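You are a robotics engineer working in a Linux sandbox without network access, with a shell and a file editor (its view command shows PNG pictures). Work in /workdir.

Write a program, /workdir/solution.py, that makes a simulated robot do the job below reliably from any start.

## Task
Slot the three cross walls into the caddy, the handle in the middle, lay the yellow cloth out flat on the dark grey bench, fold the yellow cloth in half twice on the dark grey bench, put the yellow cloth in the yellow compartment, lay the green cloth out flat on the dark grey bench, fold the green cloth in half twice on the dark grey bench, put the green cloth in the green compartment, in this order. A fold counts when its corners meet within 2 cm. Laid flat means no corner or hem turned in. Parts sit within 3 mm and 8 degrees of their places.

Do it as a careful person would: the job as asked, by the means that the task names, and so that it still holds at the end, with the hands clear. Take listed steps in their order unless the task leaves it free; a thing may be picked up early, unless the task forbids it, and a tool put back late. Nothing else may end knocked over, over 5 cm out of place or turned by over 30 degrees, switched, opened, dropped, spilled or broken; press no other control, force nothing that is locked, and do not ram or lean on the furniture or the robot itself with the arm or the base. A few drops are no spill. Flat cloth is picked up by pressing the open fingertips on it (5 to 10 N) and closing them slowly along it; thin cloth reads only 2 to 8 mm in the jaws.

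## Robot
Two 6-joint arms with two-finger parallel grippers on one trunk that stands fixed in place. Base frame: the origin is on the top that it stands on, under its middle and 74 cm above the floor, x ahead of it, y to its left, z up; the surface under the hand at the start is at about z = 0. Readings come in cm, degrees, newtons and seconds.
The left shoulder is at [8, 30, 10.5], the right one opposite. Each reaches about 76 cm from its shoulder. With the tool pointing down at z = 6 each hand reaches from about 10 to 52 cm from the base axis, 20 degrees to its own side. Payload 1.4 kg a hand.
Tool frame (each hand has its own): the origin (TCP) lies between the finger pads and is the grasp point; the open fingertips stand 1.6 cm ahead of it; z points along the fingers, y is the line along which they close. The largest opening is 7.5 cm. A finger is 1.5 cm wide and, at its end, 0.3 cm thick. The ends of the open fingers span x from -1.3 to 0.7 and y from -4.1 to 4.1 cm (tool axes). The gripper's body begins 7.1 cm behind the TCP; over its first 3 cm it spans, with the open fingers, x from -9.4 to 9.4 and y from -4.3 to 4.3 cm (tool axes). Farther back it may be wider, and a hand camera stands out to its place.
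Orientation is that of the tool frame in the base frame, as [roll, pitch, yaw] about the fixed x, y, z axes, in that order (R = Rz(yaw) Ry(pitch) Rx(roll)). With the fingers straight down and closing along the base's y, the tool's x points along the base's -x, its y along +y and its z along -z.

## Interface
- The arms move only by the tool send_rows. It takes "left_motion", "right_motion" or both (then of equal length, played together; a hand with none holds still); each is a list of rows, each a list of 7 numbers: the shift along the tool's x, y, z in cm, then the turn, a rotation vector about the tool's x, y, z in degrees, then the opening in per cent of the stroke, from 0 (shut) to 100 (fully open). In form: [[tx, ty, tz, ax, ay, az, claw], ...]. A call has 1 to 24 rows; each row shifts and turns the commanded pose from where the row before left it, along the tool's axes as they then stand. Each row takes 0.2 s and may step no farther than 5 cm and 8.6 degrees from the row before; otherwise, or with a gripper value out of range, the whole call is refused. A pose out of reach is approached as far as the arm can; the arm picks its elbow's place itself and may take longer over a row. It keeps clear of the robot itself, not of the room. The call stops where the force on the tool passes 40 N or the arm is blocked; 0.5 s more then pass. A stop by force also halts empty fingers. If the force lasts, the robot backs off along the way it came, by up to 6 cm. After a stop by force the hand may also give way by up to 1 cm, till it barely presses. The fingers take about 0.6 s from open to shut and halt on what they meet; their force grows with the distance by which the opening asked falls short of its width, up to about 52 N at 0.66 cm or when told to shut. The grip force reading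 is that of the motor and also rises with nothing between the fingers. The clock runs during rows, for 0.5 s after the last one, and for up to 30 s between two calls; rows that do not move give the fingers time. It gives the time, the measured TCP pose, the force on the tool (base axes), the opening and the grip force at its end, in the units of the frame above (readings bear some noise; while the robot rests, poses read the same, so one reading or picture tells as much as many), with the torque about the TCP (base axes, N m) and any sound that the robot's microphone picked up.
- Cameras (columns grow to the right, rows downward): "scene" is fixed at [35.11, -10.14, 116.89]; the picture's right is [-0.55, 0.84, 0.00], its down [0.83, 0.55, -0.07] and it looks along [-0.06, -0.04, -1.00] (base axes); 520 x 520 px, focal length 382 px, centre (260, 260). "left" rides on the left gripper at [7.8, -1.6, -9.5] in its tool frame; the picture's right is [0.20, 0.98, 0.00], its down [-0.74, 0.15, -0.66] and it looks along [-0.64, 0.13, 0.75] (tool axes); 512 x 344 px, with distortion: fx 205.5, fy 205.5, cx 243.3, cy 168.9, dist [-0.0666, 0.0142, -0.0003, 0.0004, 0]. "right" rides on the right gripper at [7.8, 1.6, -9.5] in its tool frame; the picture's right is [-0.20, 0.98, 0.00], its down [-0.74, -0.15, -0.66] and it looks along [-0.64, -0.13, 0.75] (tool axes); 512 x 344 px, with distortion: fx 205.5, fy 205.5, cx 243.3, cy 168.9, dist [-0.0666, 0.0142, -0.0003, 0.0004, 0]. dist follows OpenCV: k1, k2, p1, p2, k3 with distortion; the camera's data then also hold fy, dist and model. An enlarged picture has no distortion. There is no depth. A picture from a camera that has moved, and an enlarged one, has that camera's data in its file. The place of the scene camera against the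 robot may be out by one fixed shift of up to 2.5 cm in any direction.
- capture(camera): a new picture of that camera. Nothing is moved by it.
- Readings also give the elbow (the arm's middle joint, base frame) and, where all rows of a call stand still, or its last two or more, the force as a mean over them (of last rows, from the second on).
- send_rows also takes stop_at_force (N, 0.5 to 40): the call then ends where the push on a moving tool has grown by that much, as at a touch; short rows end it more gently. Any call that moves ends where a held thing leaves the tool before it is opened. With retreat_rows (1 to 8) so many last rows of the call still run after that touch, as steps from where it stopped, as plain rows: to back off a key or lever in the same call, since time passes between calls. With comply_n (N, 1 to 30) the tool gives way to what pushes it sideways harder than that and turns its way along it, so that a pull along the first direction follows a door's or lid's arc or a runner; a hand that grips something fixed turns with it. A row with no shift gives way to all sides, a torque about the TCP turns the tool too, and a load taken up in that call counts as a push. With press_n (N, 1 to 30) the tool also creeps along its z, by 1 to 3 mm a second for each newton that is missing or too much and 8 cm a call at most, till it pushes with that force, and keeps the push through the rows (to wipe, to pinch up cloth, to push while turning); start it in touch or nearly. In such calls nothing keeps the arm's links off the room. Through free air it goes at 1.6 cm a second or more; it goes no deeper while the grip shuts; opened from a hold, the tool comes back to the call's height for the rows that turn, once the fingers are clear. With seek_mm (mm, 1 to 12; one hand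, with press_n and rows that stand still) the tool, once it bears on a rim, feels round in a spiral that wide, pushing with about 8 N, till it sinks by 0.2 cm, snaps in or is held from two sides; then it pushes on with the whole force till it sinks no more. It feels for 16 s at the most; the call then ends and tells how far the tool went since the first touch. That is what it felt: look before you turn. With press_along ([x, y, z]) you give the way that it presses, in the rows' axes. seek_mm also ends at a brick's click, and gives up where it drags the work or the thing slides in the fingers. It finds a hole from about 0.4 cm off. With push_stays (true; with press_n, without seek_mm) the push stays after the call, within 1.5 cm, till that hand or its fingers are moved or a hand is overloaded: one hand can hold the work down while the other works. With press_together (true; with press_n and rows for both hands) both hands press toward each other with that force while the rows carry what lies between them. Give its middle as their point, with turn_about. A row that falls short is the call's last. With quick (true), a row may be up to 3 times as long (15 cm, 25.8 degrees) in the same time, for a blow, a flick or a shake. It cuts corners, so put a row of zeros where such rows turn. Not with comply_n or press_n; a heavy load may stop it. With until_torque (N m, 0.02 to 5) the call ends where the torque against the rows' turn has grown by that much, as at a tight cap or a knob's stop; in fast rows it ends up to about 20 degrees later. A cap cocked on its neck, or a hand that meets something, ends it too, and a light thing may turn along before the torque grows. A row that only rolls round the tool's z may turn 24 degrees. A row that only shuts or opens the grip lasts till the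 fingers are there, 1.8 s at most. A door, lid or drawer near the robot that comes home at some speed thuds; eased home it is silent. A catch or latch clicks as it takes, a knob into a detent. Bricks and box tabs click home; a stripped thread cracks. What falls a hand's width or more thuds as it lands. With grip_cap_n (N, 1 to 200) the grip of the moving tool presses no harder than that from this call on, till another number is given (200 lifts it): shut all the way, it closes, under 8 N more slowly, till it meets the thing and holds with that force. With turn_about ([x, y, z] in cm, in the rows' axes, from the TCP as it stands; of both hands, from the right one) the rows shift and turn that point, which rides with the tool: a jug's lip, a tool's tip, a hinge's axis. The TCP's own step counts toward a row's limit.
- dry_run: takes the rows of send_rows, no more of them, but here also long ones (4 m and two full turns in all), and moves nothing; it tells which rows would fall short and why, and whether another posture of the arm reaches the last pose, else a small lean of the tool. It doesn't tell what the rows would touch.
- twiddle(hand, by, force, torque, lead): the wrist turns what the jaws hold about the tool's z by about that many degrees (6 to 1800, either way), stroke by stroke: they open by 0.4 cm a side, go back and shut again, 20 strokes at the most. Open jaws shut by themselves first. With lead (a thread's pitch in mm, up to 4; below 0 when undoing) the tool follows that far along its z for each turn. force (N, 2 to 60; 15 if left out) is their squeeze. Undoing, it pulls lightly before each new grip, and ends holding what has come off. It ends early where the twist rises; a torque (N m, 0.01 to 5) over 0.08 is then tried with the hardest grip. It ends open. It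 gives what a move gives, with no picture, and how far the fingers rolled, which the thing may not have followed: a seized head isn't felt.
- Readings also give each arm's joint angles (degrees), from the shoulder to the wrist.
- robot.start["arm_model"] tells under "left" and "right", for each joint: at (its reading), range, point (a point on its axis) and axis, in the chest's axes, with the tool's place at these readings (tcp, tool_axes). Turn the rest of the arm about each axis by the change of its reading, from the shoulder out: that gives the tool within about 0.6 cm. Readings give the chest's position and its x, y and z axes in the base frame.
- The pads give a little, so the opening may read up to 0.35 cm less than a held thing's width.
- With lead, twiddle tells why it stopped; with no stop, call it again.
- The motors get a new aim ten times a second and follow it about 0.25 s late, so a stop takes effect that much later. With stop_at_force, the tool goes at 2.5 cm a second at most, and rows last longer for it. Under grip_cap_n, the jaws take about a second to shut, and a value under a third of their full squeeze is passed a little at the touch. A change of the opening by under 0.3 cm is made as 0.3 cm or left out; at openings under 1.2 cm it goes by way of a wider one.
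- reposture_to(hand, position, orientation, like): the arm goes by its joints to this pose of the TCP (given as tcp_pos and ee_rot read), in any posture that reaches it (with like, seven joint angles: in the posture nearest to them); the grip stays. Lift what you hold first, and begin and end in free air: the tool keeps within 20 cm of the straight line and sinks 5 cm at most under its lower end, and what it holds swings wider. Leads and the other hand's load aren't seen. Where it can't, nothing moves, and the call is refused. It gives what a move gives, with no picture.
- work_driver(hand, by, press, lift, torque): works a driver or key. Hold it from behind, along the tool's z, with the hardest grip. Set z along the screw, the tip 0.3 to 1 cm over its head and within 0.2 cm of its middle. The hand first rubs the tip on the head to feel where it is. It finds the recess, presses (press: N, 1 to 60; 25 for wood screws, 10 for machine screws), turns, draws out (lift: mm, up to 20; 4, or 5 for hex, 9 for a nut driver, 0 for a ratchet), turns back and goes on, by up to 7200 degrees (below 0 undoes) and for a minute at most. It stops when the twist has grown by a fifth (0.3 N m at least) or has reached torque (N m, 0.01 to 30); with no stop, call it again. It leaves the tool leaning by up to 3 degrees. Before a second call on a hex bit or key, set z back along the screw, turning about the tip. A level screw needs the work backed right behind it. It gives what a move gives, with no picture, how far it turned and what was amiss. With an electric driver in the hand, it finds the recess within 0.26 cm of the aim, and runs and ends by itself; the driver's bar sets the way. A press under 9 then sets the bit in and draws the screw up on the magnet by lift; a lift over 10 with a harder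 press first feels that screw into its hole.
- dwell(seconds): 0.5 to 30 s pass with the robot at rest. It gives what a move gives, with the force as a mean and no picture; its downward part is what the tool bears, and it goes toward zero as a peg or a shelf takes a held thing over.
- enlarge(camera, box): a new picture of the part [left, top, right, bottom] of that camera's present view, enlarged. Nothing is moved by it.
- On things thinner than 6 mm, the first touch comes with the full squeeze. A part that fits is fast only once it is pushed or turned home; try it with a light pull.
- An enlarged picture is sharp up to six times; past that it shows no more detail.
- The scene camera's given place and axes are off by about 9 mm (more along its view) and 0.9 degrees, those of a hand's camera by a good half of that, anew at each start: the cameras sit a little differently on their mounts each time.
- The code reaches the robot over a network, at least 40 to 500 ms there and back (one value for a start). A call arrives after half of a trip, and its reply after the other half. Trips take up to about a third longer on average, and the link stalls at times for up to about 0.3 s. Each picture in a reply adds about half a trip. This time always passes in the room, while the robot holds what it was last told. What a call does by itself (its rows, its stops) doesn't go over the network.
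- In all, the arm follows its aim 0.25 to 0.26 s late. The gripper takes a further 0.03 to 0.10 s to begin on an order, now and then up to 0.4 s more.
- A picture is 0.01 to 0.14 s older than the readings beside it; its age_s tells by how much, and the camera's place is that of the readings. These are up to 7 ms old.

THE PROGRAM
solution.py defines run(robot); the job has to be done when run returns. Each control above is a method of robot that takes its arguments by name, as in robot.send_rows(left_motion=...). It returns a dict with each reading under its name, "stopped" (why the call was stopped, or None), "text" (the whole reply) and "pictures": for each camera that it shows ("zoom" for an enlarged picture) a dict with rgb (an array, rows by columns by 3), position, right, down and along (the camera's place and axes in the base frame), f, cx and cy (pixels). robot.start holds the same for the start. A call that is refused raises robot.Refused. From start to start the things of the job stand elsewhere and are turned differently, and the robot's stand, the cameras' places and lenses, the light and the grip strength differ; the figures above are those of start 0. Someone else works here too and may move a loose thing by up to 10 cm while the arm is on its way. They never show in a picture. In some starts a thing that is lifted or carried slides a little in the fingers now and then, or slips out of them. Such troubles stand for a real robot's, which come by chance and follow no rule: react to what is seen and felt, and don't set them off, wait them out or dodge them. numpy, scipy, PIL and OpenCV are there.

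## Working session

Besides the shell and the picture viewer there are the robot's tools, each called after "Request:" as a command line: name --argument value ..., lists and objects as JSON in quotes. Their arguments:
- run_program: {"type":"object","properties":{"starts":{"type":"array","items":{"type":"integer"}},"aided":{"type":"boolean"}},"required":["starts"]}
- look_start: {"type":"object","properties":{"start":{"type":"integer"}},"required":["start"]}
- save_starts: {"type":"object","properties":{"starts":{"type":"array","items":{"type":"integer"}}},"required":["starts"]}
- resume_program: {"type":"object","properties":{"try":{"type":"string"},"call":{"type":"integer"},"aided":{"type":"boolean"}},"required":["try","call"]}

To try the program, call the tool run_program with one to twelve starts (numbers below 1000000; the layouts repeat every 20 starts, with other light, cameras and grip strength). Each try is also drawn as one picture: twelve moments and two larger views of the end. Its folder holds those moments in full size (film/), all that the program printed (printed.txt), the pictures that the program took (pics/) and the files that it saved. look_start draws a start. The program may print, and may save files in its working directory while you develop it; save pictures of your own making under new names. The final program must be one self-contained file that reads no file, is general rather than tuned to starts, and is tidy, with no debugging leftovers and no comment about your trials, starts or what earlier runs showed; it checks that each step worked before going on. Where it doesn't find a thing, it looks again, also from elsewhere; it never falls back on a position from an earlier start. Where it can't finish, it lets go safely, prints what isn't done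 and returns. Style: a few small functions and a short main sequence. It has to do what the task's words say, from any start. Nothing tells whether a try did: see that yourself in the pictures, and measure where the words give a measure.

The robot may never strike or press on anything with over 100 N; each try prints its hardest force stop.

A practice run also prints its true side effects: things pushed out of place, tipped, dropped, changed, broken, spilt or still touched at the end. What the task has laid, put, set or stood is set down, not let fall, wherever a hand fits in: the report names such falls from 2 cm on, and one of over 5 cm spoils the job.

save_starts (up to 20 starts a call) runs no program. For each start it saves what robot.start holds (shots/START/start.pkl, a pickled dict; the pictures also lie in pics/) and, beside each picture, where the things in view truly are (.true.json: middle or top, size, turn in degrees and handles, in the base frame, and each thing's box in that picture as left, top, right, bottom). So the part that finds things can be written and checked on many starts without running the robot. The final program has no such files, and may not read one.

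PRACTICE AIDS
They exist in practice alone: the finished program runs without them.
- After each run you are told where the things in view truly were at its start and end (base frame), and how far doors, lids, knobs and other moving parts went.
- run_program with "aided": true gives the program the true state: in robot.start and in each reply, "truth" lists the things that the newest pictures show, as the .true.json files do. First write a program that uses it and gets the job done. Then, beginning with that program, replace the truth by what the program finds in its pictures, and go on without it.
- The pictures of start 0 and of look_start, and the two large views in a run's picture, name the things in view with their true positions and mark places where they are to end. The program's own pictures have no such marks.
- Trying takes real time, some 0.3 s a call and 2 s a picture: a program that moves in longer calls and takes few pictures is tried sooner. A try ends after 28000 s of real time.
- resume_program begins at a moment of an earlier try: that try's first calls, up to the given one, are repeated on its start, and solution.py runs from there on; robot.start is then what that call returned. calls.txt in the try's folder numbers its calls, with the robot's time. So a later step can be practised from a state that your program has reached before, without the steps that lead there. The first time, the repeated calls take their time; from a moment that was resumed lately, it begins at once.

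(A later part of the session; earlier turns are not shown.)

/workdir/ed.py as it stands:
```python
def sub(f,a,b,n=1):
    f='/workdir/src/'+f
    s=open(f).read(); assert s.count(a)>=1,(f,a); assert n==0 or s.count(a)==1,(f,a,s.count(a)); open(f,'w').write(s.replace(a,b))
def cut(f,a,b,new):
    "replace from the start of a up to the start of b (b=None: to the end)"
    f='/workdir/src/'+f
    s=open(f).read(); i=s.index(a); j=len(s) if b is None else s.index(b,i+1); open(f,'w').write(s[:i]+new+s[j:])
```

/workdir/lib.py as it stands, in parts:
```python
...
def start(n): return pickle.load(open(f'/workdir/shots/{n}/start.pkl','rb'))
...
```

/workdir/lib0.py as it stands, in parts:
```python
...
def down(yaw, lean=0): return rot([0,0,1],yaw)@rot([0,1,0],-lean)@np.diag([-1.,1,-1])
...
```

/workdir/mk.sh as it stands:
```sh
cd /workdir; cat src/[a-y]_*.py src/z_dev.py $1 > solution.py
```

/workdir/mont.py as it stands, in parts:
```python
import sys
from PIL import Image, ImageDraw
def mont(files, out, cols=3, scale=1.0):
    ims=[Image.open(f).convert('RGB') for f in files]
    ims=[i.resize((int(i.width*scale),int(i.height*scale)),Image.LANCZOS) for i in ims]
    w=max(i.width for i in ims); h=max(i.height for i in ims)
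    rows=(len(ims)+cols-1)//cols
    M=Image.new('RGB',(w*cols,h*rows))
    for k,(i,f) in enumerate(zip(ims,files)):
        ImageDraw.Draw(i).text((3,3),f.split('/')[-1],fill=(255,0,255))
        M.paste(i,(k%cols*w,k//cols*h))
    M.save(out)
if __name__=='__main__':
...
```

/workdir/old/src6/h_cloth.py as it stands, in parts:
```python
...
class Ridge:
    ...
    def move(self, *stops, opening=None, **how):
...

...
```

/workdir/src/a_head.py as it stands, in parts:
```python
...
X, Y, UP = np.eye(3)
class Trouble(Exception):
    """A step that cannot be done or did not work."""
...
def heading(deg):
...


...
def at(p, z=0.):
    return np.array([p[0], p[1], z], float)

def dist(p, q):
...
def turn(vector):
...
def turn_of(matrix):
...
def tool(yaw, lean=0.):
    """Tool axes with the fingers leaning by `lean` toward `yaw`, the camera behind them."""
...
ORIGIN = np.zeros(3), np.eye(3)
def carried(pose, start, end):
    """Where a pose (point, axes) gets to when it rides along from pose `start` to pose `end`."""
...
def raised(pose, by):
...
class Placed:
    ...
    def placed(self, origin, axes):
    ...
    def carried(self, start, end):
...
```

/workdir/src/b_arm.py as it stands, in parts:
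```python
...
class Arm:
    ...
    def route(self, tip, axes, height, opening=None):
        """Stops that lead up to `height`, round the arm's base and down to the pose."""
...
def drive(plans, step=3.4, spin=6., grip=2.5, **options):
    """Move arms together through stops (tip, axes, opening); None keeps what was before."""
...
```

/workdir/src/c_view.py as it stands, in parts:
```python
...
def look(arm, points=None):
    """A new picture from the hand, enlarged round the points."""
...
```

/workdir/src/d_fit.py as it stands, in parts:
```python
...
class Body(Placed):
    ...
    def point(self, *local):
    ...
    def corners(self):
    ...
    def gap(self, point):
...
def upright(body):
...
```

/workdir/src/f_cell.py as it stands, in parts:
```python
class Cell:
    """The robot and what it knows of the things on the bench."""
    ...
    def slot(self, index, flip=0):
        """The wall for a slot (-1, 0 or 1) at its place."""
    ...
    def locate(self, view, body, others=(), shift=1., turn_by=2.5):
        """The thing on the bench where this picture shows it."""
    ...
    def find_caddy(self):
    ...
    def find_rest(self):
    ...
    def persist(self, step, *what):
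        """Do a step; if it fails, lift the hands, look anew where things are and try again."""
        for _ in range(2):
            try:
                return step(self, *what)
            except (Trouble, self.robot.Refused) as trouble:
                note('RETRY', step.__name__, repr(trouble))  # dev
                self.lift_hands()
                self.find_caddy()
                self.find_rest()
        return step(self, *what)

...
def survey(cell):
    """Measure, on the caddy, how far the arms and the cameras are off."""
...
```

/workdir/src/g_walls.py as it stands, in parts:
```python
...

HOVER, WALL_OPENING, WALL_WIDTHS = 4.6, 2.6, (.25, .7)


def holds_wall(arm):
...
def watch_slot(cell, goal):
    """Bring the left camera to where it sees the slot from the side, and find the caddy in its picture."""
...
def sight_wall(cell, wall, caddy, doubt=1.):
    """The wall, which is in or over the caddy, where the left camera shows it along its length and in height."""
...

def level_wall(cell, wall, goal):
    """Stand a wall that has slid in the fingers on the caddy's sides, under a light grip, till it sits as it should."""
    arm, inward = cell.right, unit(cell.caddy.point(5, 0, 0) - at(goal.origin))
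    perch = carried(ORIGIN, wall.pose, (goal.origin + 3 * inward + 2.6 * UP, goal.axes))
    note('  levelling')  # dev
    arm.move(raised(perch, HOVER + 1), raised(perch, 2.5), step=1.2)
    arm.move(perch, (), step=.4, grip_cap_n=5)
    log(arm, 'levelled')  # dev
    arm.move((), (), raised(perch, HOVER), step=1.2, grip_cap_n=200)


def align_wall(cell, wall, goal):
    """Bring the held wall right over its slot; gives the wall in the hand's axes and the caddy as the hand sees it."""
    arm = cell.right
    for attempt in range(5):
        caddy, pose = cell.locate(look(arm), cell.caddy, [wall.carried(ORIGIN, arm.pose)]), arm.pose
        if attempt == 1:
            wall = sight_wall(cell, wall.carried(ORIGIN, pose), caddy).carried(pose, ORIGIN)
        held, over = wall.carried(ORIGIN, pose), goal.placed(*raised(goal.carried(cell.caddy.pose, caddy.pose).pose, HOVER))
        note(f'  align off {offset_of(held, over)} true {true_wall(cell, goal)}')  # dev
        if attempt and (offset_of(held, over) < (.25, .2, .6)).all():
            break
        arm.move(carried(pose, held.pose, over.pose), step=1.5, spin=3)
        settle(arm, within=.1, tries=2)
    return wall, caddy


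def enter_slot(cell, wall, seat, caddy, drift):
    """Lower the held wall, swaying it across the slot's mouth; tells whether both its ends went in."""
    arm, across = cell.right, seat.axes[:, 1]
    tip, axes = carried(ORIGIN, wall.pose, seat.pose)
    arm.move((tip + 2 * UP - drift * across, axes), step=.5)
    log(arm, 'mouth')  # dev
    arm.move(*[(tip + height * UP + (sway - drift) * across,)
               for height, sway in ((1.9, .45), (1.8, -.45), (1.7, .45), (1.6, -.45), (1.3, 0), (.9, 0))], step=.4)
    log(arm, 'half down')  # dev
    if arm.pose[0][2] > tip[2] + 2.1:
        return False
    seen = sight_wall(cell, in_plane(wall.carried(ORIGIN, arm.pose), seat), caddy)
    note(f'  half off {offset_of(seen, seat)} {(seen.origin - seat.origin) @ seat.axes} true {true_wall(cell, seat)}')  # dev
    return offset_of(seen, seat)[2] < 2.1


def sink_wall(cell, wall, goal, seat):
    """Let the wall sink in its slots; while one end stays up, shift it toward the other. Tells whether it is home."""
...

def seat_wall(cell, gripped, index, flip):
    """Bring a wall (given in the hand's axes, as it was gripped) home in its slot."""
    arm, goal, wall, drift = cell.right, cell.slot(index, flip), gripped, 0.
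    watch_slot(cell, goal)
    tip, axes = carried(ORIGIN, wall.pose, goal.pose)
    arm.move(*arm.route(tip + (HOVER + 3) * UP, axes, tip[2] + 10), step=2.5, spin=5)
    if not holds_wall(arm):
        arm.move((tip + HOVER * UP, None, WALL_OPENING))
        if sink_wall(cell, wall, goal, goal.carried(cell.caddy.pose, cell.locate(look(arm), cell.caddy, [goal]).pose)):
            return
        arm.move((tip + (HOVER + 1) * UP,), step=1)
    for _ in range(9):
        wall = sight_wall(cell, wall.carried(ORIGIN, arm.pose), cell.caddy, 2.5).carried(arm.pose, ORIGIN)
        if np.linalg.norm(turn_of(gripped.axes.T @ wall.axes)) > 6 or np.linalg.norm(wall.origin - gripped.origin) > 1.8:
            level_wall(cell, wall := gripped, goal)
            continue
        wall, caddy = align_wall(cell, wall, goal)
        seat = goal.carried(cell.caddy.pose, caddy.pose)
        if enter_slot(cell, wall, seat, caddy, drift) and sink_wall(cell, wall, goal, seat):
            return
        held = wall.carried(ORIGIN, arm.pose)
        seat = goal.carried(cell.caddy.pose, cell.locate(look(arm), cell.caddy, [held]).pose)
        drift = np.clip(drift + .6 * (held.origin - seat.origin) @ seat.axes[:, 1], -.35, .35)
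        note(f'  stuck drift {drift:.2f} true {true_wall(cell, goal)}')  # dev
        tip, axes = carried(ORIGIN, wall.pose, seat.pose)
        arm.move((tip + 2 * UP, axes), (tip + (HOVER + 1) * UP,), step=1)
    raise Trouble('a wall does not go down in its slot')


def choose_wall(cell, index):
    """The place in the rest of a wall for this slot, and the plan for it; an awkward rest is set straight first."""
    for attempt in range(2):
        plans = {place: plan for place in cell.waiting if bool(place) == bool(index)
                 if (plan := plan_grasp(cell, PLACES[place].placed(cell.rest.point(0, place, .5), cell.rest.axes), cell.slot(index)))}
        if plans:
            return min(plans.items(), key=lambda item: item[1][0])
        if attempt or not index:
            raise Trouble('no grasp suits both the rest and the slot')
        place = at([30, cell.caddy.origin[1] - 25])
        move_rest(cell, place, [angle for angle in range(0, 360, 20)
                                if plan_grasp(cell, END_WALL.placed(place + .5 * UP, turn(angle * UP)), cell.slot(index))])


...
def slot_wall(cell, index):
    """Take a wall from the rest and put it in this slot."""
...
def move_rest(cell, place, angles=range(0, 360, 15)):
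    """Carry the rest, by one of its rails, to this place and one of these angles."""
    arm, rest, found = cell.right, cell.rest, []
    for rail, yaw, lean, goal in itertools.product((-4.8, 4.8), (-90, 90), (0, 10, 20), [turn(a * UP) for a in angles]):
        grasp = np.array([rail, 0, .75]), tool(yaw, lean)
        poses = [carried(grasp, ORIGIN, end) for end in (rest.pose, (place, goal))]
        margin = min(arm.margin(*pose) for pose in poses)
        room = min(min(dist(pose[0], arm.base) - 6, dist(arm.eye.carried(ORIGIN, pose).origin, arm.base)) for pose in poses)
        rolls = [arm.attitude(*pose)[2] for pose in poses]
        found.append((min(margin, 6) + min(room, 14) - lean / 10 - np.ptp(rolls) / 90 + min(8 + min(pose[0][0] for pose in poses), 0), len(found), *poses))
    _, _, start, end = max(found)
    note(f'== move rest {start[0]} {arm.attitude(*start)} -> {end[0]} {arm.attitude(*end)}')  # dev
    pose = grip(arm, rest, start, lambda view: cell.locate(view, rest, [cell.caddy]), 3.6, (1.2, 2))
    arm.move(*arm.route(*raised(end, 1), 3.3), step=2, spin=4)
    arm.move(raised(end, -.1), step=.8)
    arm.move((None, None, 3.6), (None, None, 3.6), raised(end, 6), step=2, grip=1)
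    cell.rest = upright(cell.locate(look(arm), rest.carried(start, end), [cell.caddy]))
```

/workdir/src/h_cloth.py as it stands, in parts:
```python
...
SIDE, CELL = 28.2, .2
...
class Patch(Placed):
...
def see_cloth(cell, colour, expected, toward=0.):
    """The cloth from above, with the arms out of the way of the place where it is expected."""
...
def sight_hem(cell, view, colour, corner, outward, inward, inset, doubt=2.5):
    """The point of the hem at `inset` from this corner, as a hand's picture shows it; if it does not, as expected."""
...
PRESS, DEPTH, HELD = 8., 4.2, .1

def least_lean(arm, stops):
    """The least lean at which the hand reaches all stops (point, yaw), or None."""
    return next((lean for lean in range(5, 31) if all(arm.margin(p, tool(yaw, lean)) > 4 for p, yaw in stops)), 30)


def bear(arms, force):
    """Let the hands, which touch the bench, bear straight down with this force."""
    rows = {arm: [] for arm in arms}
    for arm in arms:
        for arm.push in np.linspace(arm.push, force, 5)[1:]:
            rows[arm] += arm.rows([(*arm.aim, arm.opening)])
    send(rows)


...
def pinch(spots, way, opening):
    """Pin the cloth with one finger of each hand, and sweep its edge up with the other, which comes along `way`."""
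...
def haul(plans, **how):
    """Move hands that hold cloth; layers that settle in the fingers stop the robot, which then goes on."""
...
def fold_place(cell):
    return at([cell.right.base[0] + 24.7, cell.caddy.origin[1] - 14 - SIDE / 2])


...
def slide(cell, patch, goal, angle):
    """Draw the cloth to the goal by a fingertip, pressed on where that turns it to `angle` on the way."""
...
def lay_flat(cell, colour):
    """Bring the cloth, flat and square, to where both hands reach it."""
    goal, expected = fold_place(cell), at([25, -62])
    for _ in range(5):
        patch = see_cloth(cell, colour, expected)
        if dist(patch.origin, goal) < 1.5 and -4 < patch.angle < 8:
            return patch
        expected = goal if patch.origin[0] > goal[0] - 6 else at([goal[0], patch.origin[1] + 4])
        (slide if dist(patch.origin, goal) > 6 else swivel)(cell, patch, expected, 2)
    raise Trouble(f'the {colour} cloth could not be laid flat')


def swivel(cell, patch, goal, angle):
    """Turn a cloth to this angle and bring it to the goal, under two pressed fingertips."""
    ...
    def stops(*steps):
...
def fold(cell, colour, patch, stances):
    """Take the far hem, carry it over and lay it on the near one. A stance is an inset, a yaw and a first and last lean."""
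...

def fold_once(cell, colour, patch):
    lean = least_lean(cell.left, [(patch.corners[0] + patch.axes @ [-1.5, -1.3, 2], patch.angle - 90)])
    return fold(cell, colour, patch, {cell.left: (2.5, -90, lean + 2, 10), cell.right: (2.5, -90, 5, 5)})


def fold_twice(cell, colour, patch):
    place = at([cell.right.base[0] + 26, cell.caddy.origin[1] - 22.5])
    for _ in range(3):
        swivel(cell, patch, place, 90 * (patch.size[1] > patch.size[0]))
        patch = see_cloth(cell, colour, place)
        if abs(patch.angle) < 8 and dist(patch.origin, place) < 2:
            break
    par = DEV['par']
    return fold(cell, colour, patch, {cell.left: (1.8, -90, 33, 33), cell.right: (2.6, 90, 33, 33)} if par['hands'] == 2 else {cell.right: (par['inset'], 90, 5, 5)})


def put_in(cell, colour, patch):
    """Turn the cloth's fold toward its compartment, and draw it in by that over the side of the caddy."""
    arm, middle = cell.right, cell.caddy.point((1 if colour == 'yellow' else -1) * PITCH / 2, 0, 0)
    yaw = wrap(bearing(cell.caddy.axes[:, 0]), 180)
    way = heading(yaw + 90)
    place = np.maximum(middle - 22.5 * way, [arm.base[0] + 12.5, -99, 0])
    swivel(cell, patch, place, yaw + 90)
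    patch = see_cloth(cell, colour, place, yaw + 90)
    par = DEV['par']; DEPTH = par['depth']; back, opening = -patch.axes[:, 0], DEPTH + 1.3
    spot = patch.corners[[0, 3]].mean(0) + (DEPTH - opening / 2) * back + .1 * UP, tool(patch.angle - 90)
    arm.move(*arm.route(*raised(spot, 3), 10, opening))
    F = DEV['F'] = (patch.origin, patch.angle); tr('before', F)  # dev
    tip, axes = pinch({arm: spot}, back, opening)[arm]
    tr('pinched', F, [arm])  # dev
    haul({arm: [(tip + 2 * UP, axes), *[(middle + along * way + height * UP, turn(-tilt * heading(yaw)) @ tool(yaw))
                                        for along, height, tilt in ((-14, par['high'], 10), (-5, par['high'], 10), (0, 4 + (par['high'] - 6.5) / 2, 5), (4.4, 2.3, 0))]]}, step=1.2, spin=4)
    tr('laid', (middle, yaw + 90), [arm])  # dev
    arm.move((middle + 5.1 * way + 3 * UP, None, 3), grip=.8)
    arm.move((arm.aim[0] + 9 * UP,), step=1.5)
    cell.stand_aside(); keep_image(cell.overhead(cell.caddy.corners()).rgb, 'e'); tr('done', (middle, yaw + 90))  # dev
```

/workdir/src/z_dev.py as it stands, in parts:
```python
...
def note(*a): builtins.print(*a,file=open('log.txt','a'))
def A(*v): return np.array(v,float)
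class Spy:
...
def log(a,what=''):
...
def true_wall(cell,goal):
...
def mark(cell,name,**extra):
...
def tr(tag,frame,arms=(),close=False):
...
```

```bash
cd /workdir; d=$(ls -d runs/060*); grep -v "level\|touch" $d/log.txt | cut -c1-200; python3 mont.py v/m.png 6 0.5 $(ls $d/k*.jpg | grep -v "s.jpg")
```

```text
resumed 058_start24 yellowflat 229.7 0.0
   hem [ 0.29 -0.21] hidden False
   hem [-0.32 -0.23] hidden False
   mid [ 0.14 -0.11  0.  ] 28.087246525103094
   hem [-0.31 -0.17] hidden False
   hem [-0.8  -0.42] hidden False
   mid [-0.57 -0.26  0.  ] 28.209120035122204
   before   w [5.5  5.46] d [28.2 28.2 28.2 28.4 39.6 40.3] P [ 14.7 -14.5   0.1] [14.3 13.7  0.1] [-14.   13.7   0.1] [-13.4 -14.5   0.3]
  pinched l t=253.8 c=17 real=267 tip=[ 29.98 -11.86   0.29] d=[-0.    0.17  0.16] dR=[ 0.3 -0.   0.2] F=[-0.8  0.4 12.8] w=0.2
  pinched r t=253.8 c=17 real=267 tip=[ 31.03 -35.8    0.14] d=[-0.03 -0.05  0.26] dR=[-0.2 -0.3  0.3] F=[-1.5 -0.3  9.6] w=0.2
   pinched  w [0.2 0.2] d [23.8 24.3 28.1 28.2 36.7 37.4] P [ 12.6 -14.7   0.1] [12.5 13.5  0.1] [-11.8  13.7   0.1] [-11.2 -14.4   0.3]
      tips [ 0.28 11.42  0.42] [ -0.05 -12.43   0.18]
   hung     w [0.2 0.2] d [ 1.5  1.7 25.9 26.9 27.  28. ] P [  6.9 -14.7   0.6] [ 8.6 13.3  1.2] [ 7.5 12.2  0.4] [  5.9 -13.6   0.7]
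   down     w [0.2 0.2] d [ 0.5  1.6 25.9 26.1 27.4 27.5] P [  4.2 -14.9   0.1] [ 4.4 12.6  0.2] [ 4.  12.4  0.1] [  3.5 -13.5   0.1]
   opened   w [3. 3.] d [ 0.5  1.6 25.9 26.2 27.4 27.6] P [  4.2 -14.9   0.1] [ 4.5 12.7  0.2] [ 4.1 12.4  0.1] [  3.5 -13.5   0.1]
  see yellow at [ 27.37 -23.72] 2.7 size [14.63 28.63] area 380 TRUE open 0.51 top 1.9 d [ 0.5  1.6 25.9 26.2 27.4 27.6] corners [ 35.4 -38.    0.1] [ 34.1 -10.4   0.2] [ 33.7 -10.7   0.1] [ 34.6 -36.
   done     w [3. 3.] d [ 0.5  1.6 25.9 26.2 27.4 27.6] P [  4.2 -14.9   0.1] [ 4.5 12.7  0.2] [ 4.1 12.4  0.1] [  3.5 -13.5   0.1]
## yellowonce call 163 t=273.8
  swivelled 87 r t=291.4 c=41 real=350 tip=[ 30.45 -19.85   0.14] d=[-0.55 -1.21  0.04] dR=[-2.3  0.8 -0.6] F=[-3.1 -3.4  7.1] w=7.49
  see yellow at [ 30.88 -20.61] -11.5 size [28.79 14.69] area 377 TRUE open 0.53 top 1.8 d [ 0.5  1.4 26.1 26.4 27.3 27.6] corners [ 46.5 -16.3   0.1] [ 19.4 -10.9   0.2] [ 19.6 -11.4   0.1] [ 45.2 -1
  swivelled 11 r t=319.2 c=56 real=383 tip=[ 30.85 -19.53   0.16] d=[-0.15 -0.88  0.12] dR=[-1.9  0.3 -0.7] F=[-1.6 -4.1  6.9] w=7.49
  see yellow at [ 31.   -19.71] -1.3 size [28.74 14.65] area 378 TRUE open 0.53 top 1.7 d [ 0.5  1.4 26.2 26.4 27.4 27.6] corners [ 45.6 -12.7   0.1] [ 18.  -12.2   0.2] [ 18.2 -12.7   0.1] [ 44.4 -13
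   hem [ 0.11 -0.21] hidden False
   hem [-0.39 -0.91] hidden False
   mid [ 0.06 -0.11  0.  ] 27.275921462882224
   hem [1.2 1. ] hidden False
   hem [0.18 2.41] hidden False
   mid [0.65 1.72 0.  ] 28.366676137928955
   before   w [5.46 5.5 ] d [ 0.5  1.4 26.2 26.4 27.4 27.6] P [14.5  7.3  0.1] [-13.1   7.2   0.2] [-12.9   6.7   0.1] [13.3  6.6  0.1]
  pinched l t=357.0 c=77 real=455 tip=[ 31.93 -14.04   0.48] d=[0.13 0.29 0.26] dR=[ 0.2  0.5 -0.1] F=[-1.   1.8 11.2] w=0.16
  pinched r t=357.0 c=77 real=455 tip=[ 31.05 -22.54   0.46] d=[-0.06  0.09  0.18] dR=[ 1.  -0.1 -0.7] F=[-1.5 -1.3  9.4] w=0.31
   pinched  w [0.16 0.31] d [ 1.4  1.5 22.4 22.7 23.4 23.7] P [11.3  8.7  0.2] [-11.1   5.5   0.2] [-11.9   4.2   0.1] [11.3  7.3  0.1]
      tips [0.77 5.59 0.67] [ 0.13 -2.73  0.56]
   hung     w [0.16 0.2 ] d [ 5.5  5.9  9.2  9.4 10.1 16. ] P [7.3 8.3 2.1] [4.  3.4 1.5] [-0.7 -5.4  0.1] [ 7.4 -0.7  0.1]
   down     w [0.16 0.2 ] d [ 7.7  8.6  8.9 10.3 12.7 16.3] P [3.6 7.1 0.1] [-1.6  0.2  0.1] [-5.  -6.7  0.1] [ 5.2 -5.5  0.2]
   opened   w [3.04 2.96] d [ 7.8  8.7  9.  10.4 13.2 16.4] P [3.  7.5 0.1] [-1.7  0.2  0.1] [-5.  -6.8  0.1] [ 5.3 -5.5  0.1]
  see yellow at [ 27.31 -22.86] 8.9 size [16.59 18.98] area 247 TRUE open 0.34 top 4.2 d [ 7.8  8.7  9.  10.4 13.2 16.4] corners [ 34.1 -12.3   0.1] [ 29.3 -19.5   0.1] [ 25.9 -26.4   0.1] [ 36.2 -25.
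   done     w [3.04 2.96] d [ 7.8  8.7  9.  10.4 13.2 16.4] P [3.  7.5 0.1] [-1.7  0.2  0.1] [-5.  -6.8  0.1] [ 5.3 -5.5  0.1]
## yellowtwice call 224 t=379.1
```

View /workdir/v/m.png

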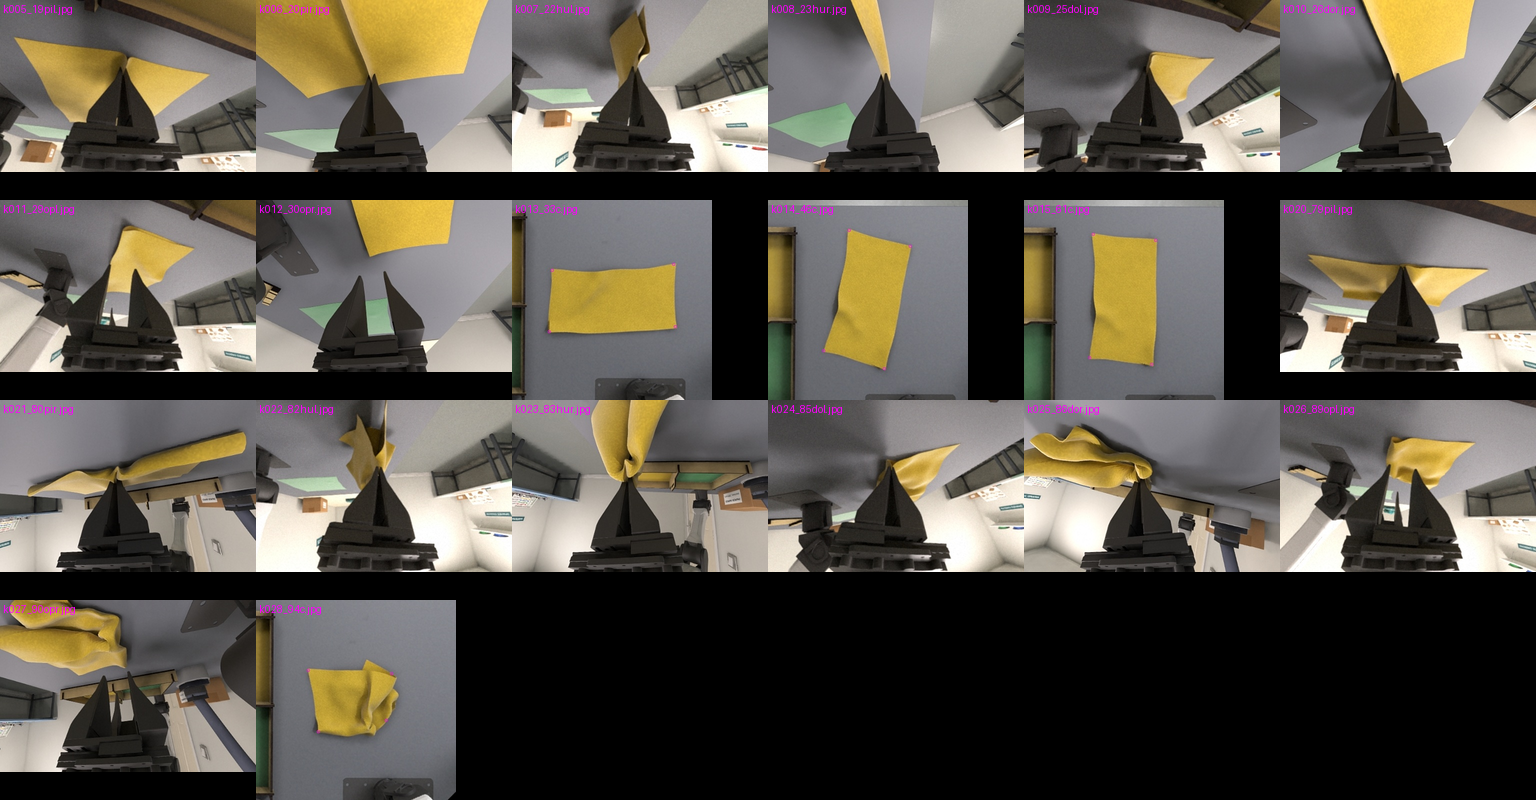

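```bash
cd /workdir && PYTHONPATH=. python3 - <<'E'
from ed import *
cut('g_walls.py','def level_wall(','def align_wall(','''def level_wall(cell, wall, gripped):
    """Press a wall that has tilted in the fingers on a free part of the bench, till it sits level again."""
    def room(stand):
        return min(body.gap(stand.point(x, 0, 2)) for body in (cell.caddy, cell.rest) for x in range(-18, 13, 3))

    arm, level = cell.right, wall.placed(gripped.axes @ (wall.origin @ wall.axes), gripped.axes)
    stands = [level.placed(at(arm.base + 32 * heading(angle)), turn(angle * UP)) for angle in range(30, -31, -5)]
    pose = carried(ORIGIN, level.pose, max(stands, key=lambda stand: min(room(stand), 6)).pose)
    note('  levelling', pose[0])  # dev
    arm.move(*arm.route(*raised(pose, 7), pose[0][2] + 11), step=2.5, spin=5)
    arm.move(pose, step=.7)
    bear([arm], PRESS)
    log(arm, 'levelled')  # dev
    bear([arm], 0)
    return level


''')
sub('g_walls.py','def enter_slot(cell, wall, seat, caddy, drift):','def enter_slot(cell, wall, seat, caddy, drift, twist):')
sub('g_walls.py','''    arm.move(*[(tip + height * UP + (sway - drift) * across,)
               for height, sway in ((1.9, .45), (1.8, -.45), (1.7, .45), (1.6, -.45), (1.3, 0), (.9, 0))], step=.4)
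''','''    sways = (1.9, 1, 1), (1.8, -1, -1), (1.7, 1, -1), (1.6, -1, 1), (1.3, 0, 0), (.9, 0, 0)
    arm.move(*[(tip + height * UP + (.45 * sway - drift) * across, turn(twist * swing * UP) @ axes)
               for height, sway, swing in sways], step=.4)
''')
cut('g_walls.py','def seat_wall(','def choose_wall(','''def seat_wall(cell, gripped, index, flip):
    """Bring a wall (given in the hand's axes, as it was gripped) home in its slot."""
    arm, goal, wall, drift = cell.right, cell.slot(index, flip), gripped, 0.
    watch_slot(cell, goal)
    tip, axes = carried(ORIGIN, wall.pose, goal.pose)
    arm.move(*arm.route(tip + (HOVER + 3) * UP, axes, tip[2] + 10), step=2.5, spin=5)
    if not holds_wall(arm):
        arm.move((tip + HOVER * UP, None, WALL_OPENING))
        if sink_wall(cell, wall, goal, goal.carried(cell.caddy.pose, cell.locate(look(arm), cell.caddy, [goal]).pose)):
            return
        arm.move((tip + (HOVER + 1) * UP,), step=1)
    for attempt in range(9):
        wall = sight_wall(cell, wall.carried(ORIGIN, arm.pose), cell.caddy, 2.5).carried(arm.pose, ORIGIN)
        if np.linalg.norm(turn_of(gripped.axes.T @ wall.axes)) > 6.5 or (DEV.get('force') and DEV.pop('force')):
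            wall = level_wall(cell, wall, gripped)
            tip, axes = carried(ORIGIN, wall.pose, goal.pose)
            arm.move(*arm.route(tip + (HOVER + 3) * UP, axes, tip[2] + 10), step=2.5, spin=5)
            continue
        wall, caddy = align_wall(cell, wall, goal)
        seat = goal.carried(cell.caddy.pose, caddy.pose)
        if enter_slot(cell, wall, seat, caddy, drift, min(2 * attempt, 2.5)) and sink_wall(cell, wall, goal, seat):
            return
        held = wall.carried(ORIGIN, arm.pose)
        seat = goal.carried(cell.caddy.pose, cell.locate(look(arm), cell.caddy, [held]).pose)
        drift = np.clip(drift + .6 * (held.origin - seat.origin) @ seat.axes[:, 1], -.35, .35)
        note(f'  stuck drift {drift:.2f} true {true_wall(cell, goal)}')  # dev
        tip, axes = carried(ORIGIN, wall.pose, seat.pose)
        arm.move((tip + 2 * UP, axes), (tip + (HOVER + 1) * UP,), step=1)
    raise Trouble('a wall does not go down in its slot')


''')
sub('g_walls.py',"""        found.append((min(margin, 6) + min(room, 14) - lean / 10 - np.ptp(rolls) / 90 + min(8 + min(pose[0][0] for pose in poses), 0), len(found), *poses))
""","""        back = min(tip[0] - abs(axes[0]) @ [9.4, 4.3, 0] for tip, axes in poses)
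        found.append((min(margin, 6) + min(room, 14) + 3 * min(back - BACK, 0) - lean / 10 - np.ptp(rolls) / 90, len(found), *poses))
""")
sub('g_walls.py',"HOVER, WALL_OPENING, WALL_WIDTHS = 4.6, 2.6, (.25, .7)","HOVER, WALL_OPENING, WALL_WIDTHS = 4.6, 2.6, (.25, .7)\nBACK = -15.  # the hand keeps in front of this x, clear of the room's wall")
sub('g_walls.py',"""    arm.move(*arm.route(*raised(end, 1), 3.3), step=2, spin=4)
    arm.move(raised(end, -.1), step=.8)
    arm.move((None, None, 3.6), (None, None, 3.6), raised(end, 6), step=2, grip=1)
    cell.rest = upright(cell.locate(look(arm), rest.carried(start, end), [cell.caddy]))""","""    try:
        arm.move(*arm.route(*raised(end, 1), 2.6), step=2, spin=4)
        arm.move(raised(end, -.1), step=.8)
    finally:
        cell.rest = upright(rest.carried(start, arm.pose))
        arm.move((at(arm.aim[0], end[0][2] - .1),), (None, None, 3.6), (None, None, 3.6), (at(arm.aim[0], 6.7),), step=2, grip=1)
        cell.rest = upright(cell.locate(look(arm), cell.rest, [cell.caddy]))""")
sub('f_cell.py',"""                self.find_caddy()
                self.find_rest()
""","""                self.find_caddy()
                self.find_rest()
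""")
# cloth
cut('h_cloth.py','def fold_once(','def put_in(','''def fold_once(cell, colour, patch):
    """Pinch up the cloth's middle line at both ends, lift it till the halves hang together, and lay them down."""
    par = DEV['par']; opening = par['opening']
    arms, way = cell.arms, -patch.axes[:, 0]
    inward = {arm: -arm.side * patch.axes[:, 1] for arm in arms}
    sides = dict(zip(arms, (patch.corners[[0, 1]], patch.corners[[3, 2]])))
    axes = dict(zip(arms, (tool(patch.angle - 90, 20), tool(patch.angle - 90, 5))))

    def above(spots, *steps):
        return {arm: [(tip + along * way + z * UP - spread * inward[arm], turn(tilt * np.cross(UP, way)) @ axes[arm])
                      for along, z, tilt, spread in steps] for arm, (tip, _) in spots.items()}

    spots = {arm: (sides[arm].mean(0), axes[arm]) for arm in arms}
    drive({arm: arm.route(*stops[0], 10, opening) for arm, stops in above(spots, (0, 9, 0, 0)).items()})
    for arm in arms:
        view = look(arm)
        ends = [sight_hem(cell, view, colour, corner, end * way, inward[arm], .3) for corner, end in zip(sides[arm], (-1, 1))]
        spots[arm] = np.mean(ends, 0) + par['inset'] * inward[arm] + .1 * UP, axes[arm]
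    F = DEV['F'] = (patch.origin, patch.angle); tr('before', F)  # dev
    held, hang, s = pinch(spots, 0 * way, opening), (SIDE - opening) / 2, par['spread']
    tr('pinched', F, arms)  # dev
    haul(above(held, (0, 4, 0, s), (0, 8, 4, s), (-1, hang + 1.3, 10, s)), step=1.4)
    tr('hung', F, arms[:1])  # dev
    haul(above(held, (1, hang, 12, s), (6.5, hang - 3, 20, s), (11.5, 3, 20, s), (13.5, .8, 20, s)), step=1.2)
    tr('down', F)  # dev
    drive({arm: [(*stops[0], 3)] for arm, stops in above(held, (14.3, 1.2, 20, s)).items()}, grip=.8)
    drive(above(held, (14, 7, 10, 1), (6, 10, 5, 3)), step=2)
    patch = see_cloth(cell, colour, patch.origin)
    tr('done', F)  # dev
    return patch


def fold_twice(cell, colour, patch):
    place = at([cell.right.base[0] + 26, cell.caddy.origin[1] - 22.5])
    for _ in range(3):
        swivel(cell, patch, place, -90 * (patch.size[1] > patch.size[0]))
        patch = see_cloth(cell, colour, place)
        if abs(patch.angle) < 8 and dist(patch.origin, place) < 2:
            break
    par = DEV['par']
    return fold(cell, colour, patch, {cell.left: (1.8, -90, 33, 33), cell.right: (2.6, 90, 33, 33)} if par['hands'] == 2 else {cell.right: (par['inset'], 90, 5, 5)})


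''')
sub('h_cloth.py',"return at([cell.right.base[0] + 24.7, cell.caddy.origin[1] - 14 - SIDE / 2])","return at([cell.right.base[0] + 26.5, cell.caddy.origin[1] - 16.5 - SIDE / 2])")
sub('h_cloth.py',"if dist(patch.origin, goal) < 1.5 and -4 < patch.angle < 8:","if dist(patch.origin, goal) < 1.5 and abs(patch.angle) < 6:")
sub('h_cloth.py',"(cell, patch, expected, 2)","(cell, patch, expected, 0)")
cut('h_cloth.py','def least_lean(','def bear(','')
E
cat > e30.py <<'E'
def run(robot):
    cell=DEV['cell']=Cell(Spy(robot))
    rng=np.random.default_rng(int(robot.start['pictures']['scene']['rgb'].astype(int).sum()))
    pick=lambda *v: v[rng.integers(len(v))]
    try:
        survey(cell); cell.find_rest(); forced=pick(0,1,-1,5,5,5)
        for index in (0,1,-1): mark(cell,f'wall{index}'); DEV['force']=index==forced; slot_wall(cell,index)
        cell.home=cell.rest.pose; mark(cell,'rest')
        cell.persist(move_rest,A(-10,-40.7,0))
        for colour in ('yellow','green'):
            DEV['colour']=colour; mark(cell,colour); p=None
            try:
              for stage,f in (('flat',lay_flat),('once',fold_once),('twice',fold_twice),('in',put_in)):
                par=dict(opening=pick(4.6,5.5),spread=pick(.15,.45),inset=1.7)
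                if stage=='twice':
                    par=dict(hands=1,inset=pick(2.3,3.6),low=1.5,sweep=1.5,beyond=(.5,.5),aside=0,spread=.3,tilt=18,flat=1,shift=1,depth=pick(4.2,4.2,3.4))
                if stage=='in': par=dict(depth=pick(1.8,2.6),high=pick(6.5,11))
                DEV['par']=par; note('PAR',stage,par)
                DEV['stage']=stage; p=f(cell,colour,*([p] if p else [])); mark(cell,colour+stage,p=p)
            except Trouble as e:
                note('TROUBLE',e,traceback.format_exc())
                if colour=='yellow':
                    for a in cell.arms: a.push=0
                    drive({a:[(None,None,3),(at(a.aim[0],10),)] for a in cell.arms})
                    slide(cell,see_cloth(cell,colour,A(30,-22,0)),A(42,-62,0),0)
    except Exception: note(traceback.format_exc())
E
bash mk.sh e30.py; for a in 0 5 -5; do ANG=$a python3 mockc.py 420 4 0 & done; SKIP=0 python3 mockc.py 1500 15 & wait
```

```text
15 ## rest call 141 t=180.8
== move rest [ 27.61 -16.78   0.75] [ -0.     0.   -66.83] -> [ -5.2  -40.7    0.75] [ -0.     0.   -46.31]
## yellow call 153 t=206.8
## yellowflat call 154 t=212.4
## yellowonce call 176 t=252.4
## yellowtwice call 233 t=354.6
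## yellowin call 272 t=430.8
## green call 272 t=430.8
## greenflat call 273 t=432.6
## greenonce call 295 t=472.6
## greentwice call 345 t=561.4
## wall0 call 14 t=16.4
## wall1 call 14 t=16.4
## wall-1 call 14 t=16.4
## rest call 14 t=16.4
## wall0 call 14 t=16.4
## wall1 call 14 t=16.4
## wall-1 call 14 t=16.4
## rest call 14 t=16.4
== move rest [ 22.3  -14.16   0.75] [ -0.     0.   -30.38] -> [ -5.84 -43.1    0.75] [ -0.     0.   -12.12]
## greenin call 385 t=637.8

4 ## greenin call 258 t=466.8

0 l 147 t=271.4
## green call 147 t=271.4
## greenflat call 148 t=273.2
## yellowin call 147 t=272.0
## green call 147 t=272.0
## greenflat call 148 t=273.8
## greenonce call 170 t=313.2
## yellowin call 147 t=271.0
## green call 147 t=271.0
## greenflat call 148 t=272.8
## greenonce call 170 t=313.2
## greentwice call 220 t=402.0
## greenonce call 170 t=312.8
## greentwice call 220 t=403.2
## greenin call 260 t=478.4

4  146 t=262.4
## yellowin call 145 t=259.6
## green call 145 t=259.6
## greenflat call 146 t=261.4
## yellowin call 145 t=259.6
## green call 145 t=259.6
## greenflat call 146 t=261.4
## greenonce call 168 t=302.0
## greenonce call 168 t=301.4
## wall-1 call 94 t=113.2
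## greenonce call 168 t=301.2
## greentwice call 218 t=391.6
## greentwice call 218 t=389.6
## greentwice call 218 t=389.0
## greenin call 258 t=468.8

0 48 t=273.2
## yellowin call 147 t=272.0
## green call 147 t=272.0
## greenflat call 148 t=273.8
## greenonce call 170 t=313.2
## yellowin call 147 t=271.0
## green call 147 t=271.0
## greenflat call 148 t=272.8
## greenonce call 170 t=313.2
## greentwice call 220 t=402.0
## greenonce call 170 t=312.8
## greentwice call 220 t=403.2
## greenin call 260 t=478.4
## greentwice call 220 t=400.8
## greenin call 260 t=479.4

4 ## greenin call 258 t=466.2

0 147 t=272.0
## green call 147 t=272.0
## greenflat call 148 t=273.8
## greenonce call 170 t=313.2
## yellowin call 147 t=271.0
## green call 147 t=271.0
## greenflat call 148 t=272.8
## greenonce call 170 t=313.2
## greentwice call 220 t=402.0
## greenonce call 170 t=312.8
## greentwice call 220 t=403.2
## greenin call 260 t=478.4
## greentwice call 220 t=400.8
## greenin call 260 t=479.4
## greenin call 260 t=477.6
```

```bash
cd /workdir; ls; ls runs | tail -20; wc -l src/*.py; cat e30.py
```

```text
__pycache__
an.py
an2.py
an3.py
an4.py
an5.py
an6.py
calfit.pkl
dev.py
e1.py
e10.py
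e11.py
e12.py
e13.py
e14.py
e15.py
e16.py
e17.py
e18.py
e19.py
e2.py
e20.py
e21.py
e22.py
e23.py
e24.py
e25.py
e26.py
e27.py
e28.py
e29.py
e3.py
e30.py
e4.py
e5.py
e6.py
e7.py
e8.py
e9.py
ed.py
geo.py
kin.py
last.sh
lg.sh
lib.py
lib0.py
mk.sh
mock.py
mockc.py
mockr.py
mont.py
old
pics
pics.py
runs
sh.sh
shots
solution.py
src
start0
t1.py
t10.py
t11.py
t12.py
t13.py
t14.py
t15.py
t16.py
t17.py
t18.py
t19.py
t2.py
t20.py
t21.py
t22.py
t23.py
t24.py
t25.py
t26.py
t27.py
t28.py
t29.py
t3.py
t4.py
t5.py
t6.py
t7.py
t8.py
t9.py
v
x_lib.py
x_ridge.py
057_start26
057_start27
057_start28
057_start29
057_start30
057_start31
058_start20
058_start21
058_start22
058_start24
058_start25
058_start27
058_start28
058_start29
058_start30
058_start31
058_start34
058_start35
059_start24
060_start24
   98 src/a_head.py
  213 src/b_arm.py
   99 src/c_view.py
  231 src/d_fit.py
   67 src/e_calibrate.py
   94 src/f_cell.py
  248 src/g_walls.py
  351 src/h_cloth.py
  107 src/z_dev.py
 1508 total
def run(robot):
    cell=DEV['cell']=Cell(Spy(robot))
    rng=np.random.default_rng(int(robot.start['pictures']['scene']['rgb'].astype(int).sum()))
    pick=lambda *v: v[rng.integers(len(v))]
    try:
        survey(cell); cell.find_rest(); forced=pick(0,1,-1,5,5,5)
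        for index in (0,1,-1): mark(cell,f'wall{index}'); DEV['force']=index==forced; slot_wall(cell,index)
        cell.home=cell.rest.pose; mark(cell,'rest')
        cell.persist(move_rest,A(-10,-40.7,0))
        for colour in ('yellow','green'):
            DEV['colour']=colour; mark(cell,colour); p=None
            try:
              for stage,f in (('flat',lay_flat),('once',fold_once),('twice',fold_twice),('in',put_in)):
                par=dict(opening=pick(4.6,5.5),spread=pick(.15,.45),inset=1.7)
                if stage=='twice':
                    par=dict(hands=1,inset=pick(2.3,3.6),low=1.5,sweep=1.5,beyond=(.5,.5),aside=0,spread=.3,tilt=18,flat=1,shift=1,depth=pick(4.2,4.2,3.4))
                if stage=='in': par=dict(depth=pick(1.8,2.6),high=pick(6.5,11))
                DEV['par']=par; note('PAR',stage,par)
                DEV['stage']=stage; p=f(cell,colour,*([p] if p else [])); mark(cell,colour+stage,p=p)
            except Trouble as e:
                note('TROUBLE',e,traceback.format_exc())
                if colour=='yellow':
                    for a in cell.arms: a.push=0
                    drive({a:[(None,None,3),(at(a.aim[0],10),)] for a in cell.arms})
                    slide(cell,see_cloth(cell,colour,A(30,-22,0)),A(42,-62,0),0)
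    except Exception: note(traceback.format_exc())
```

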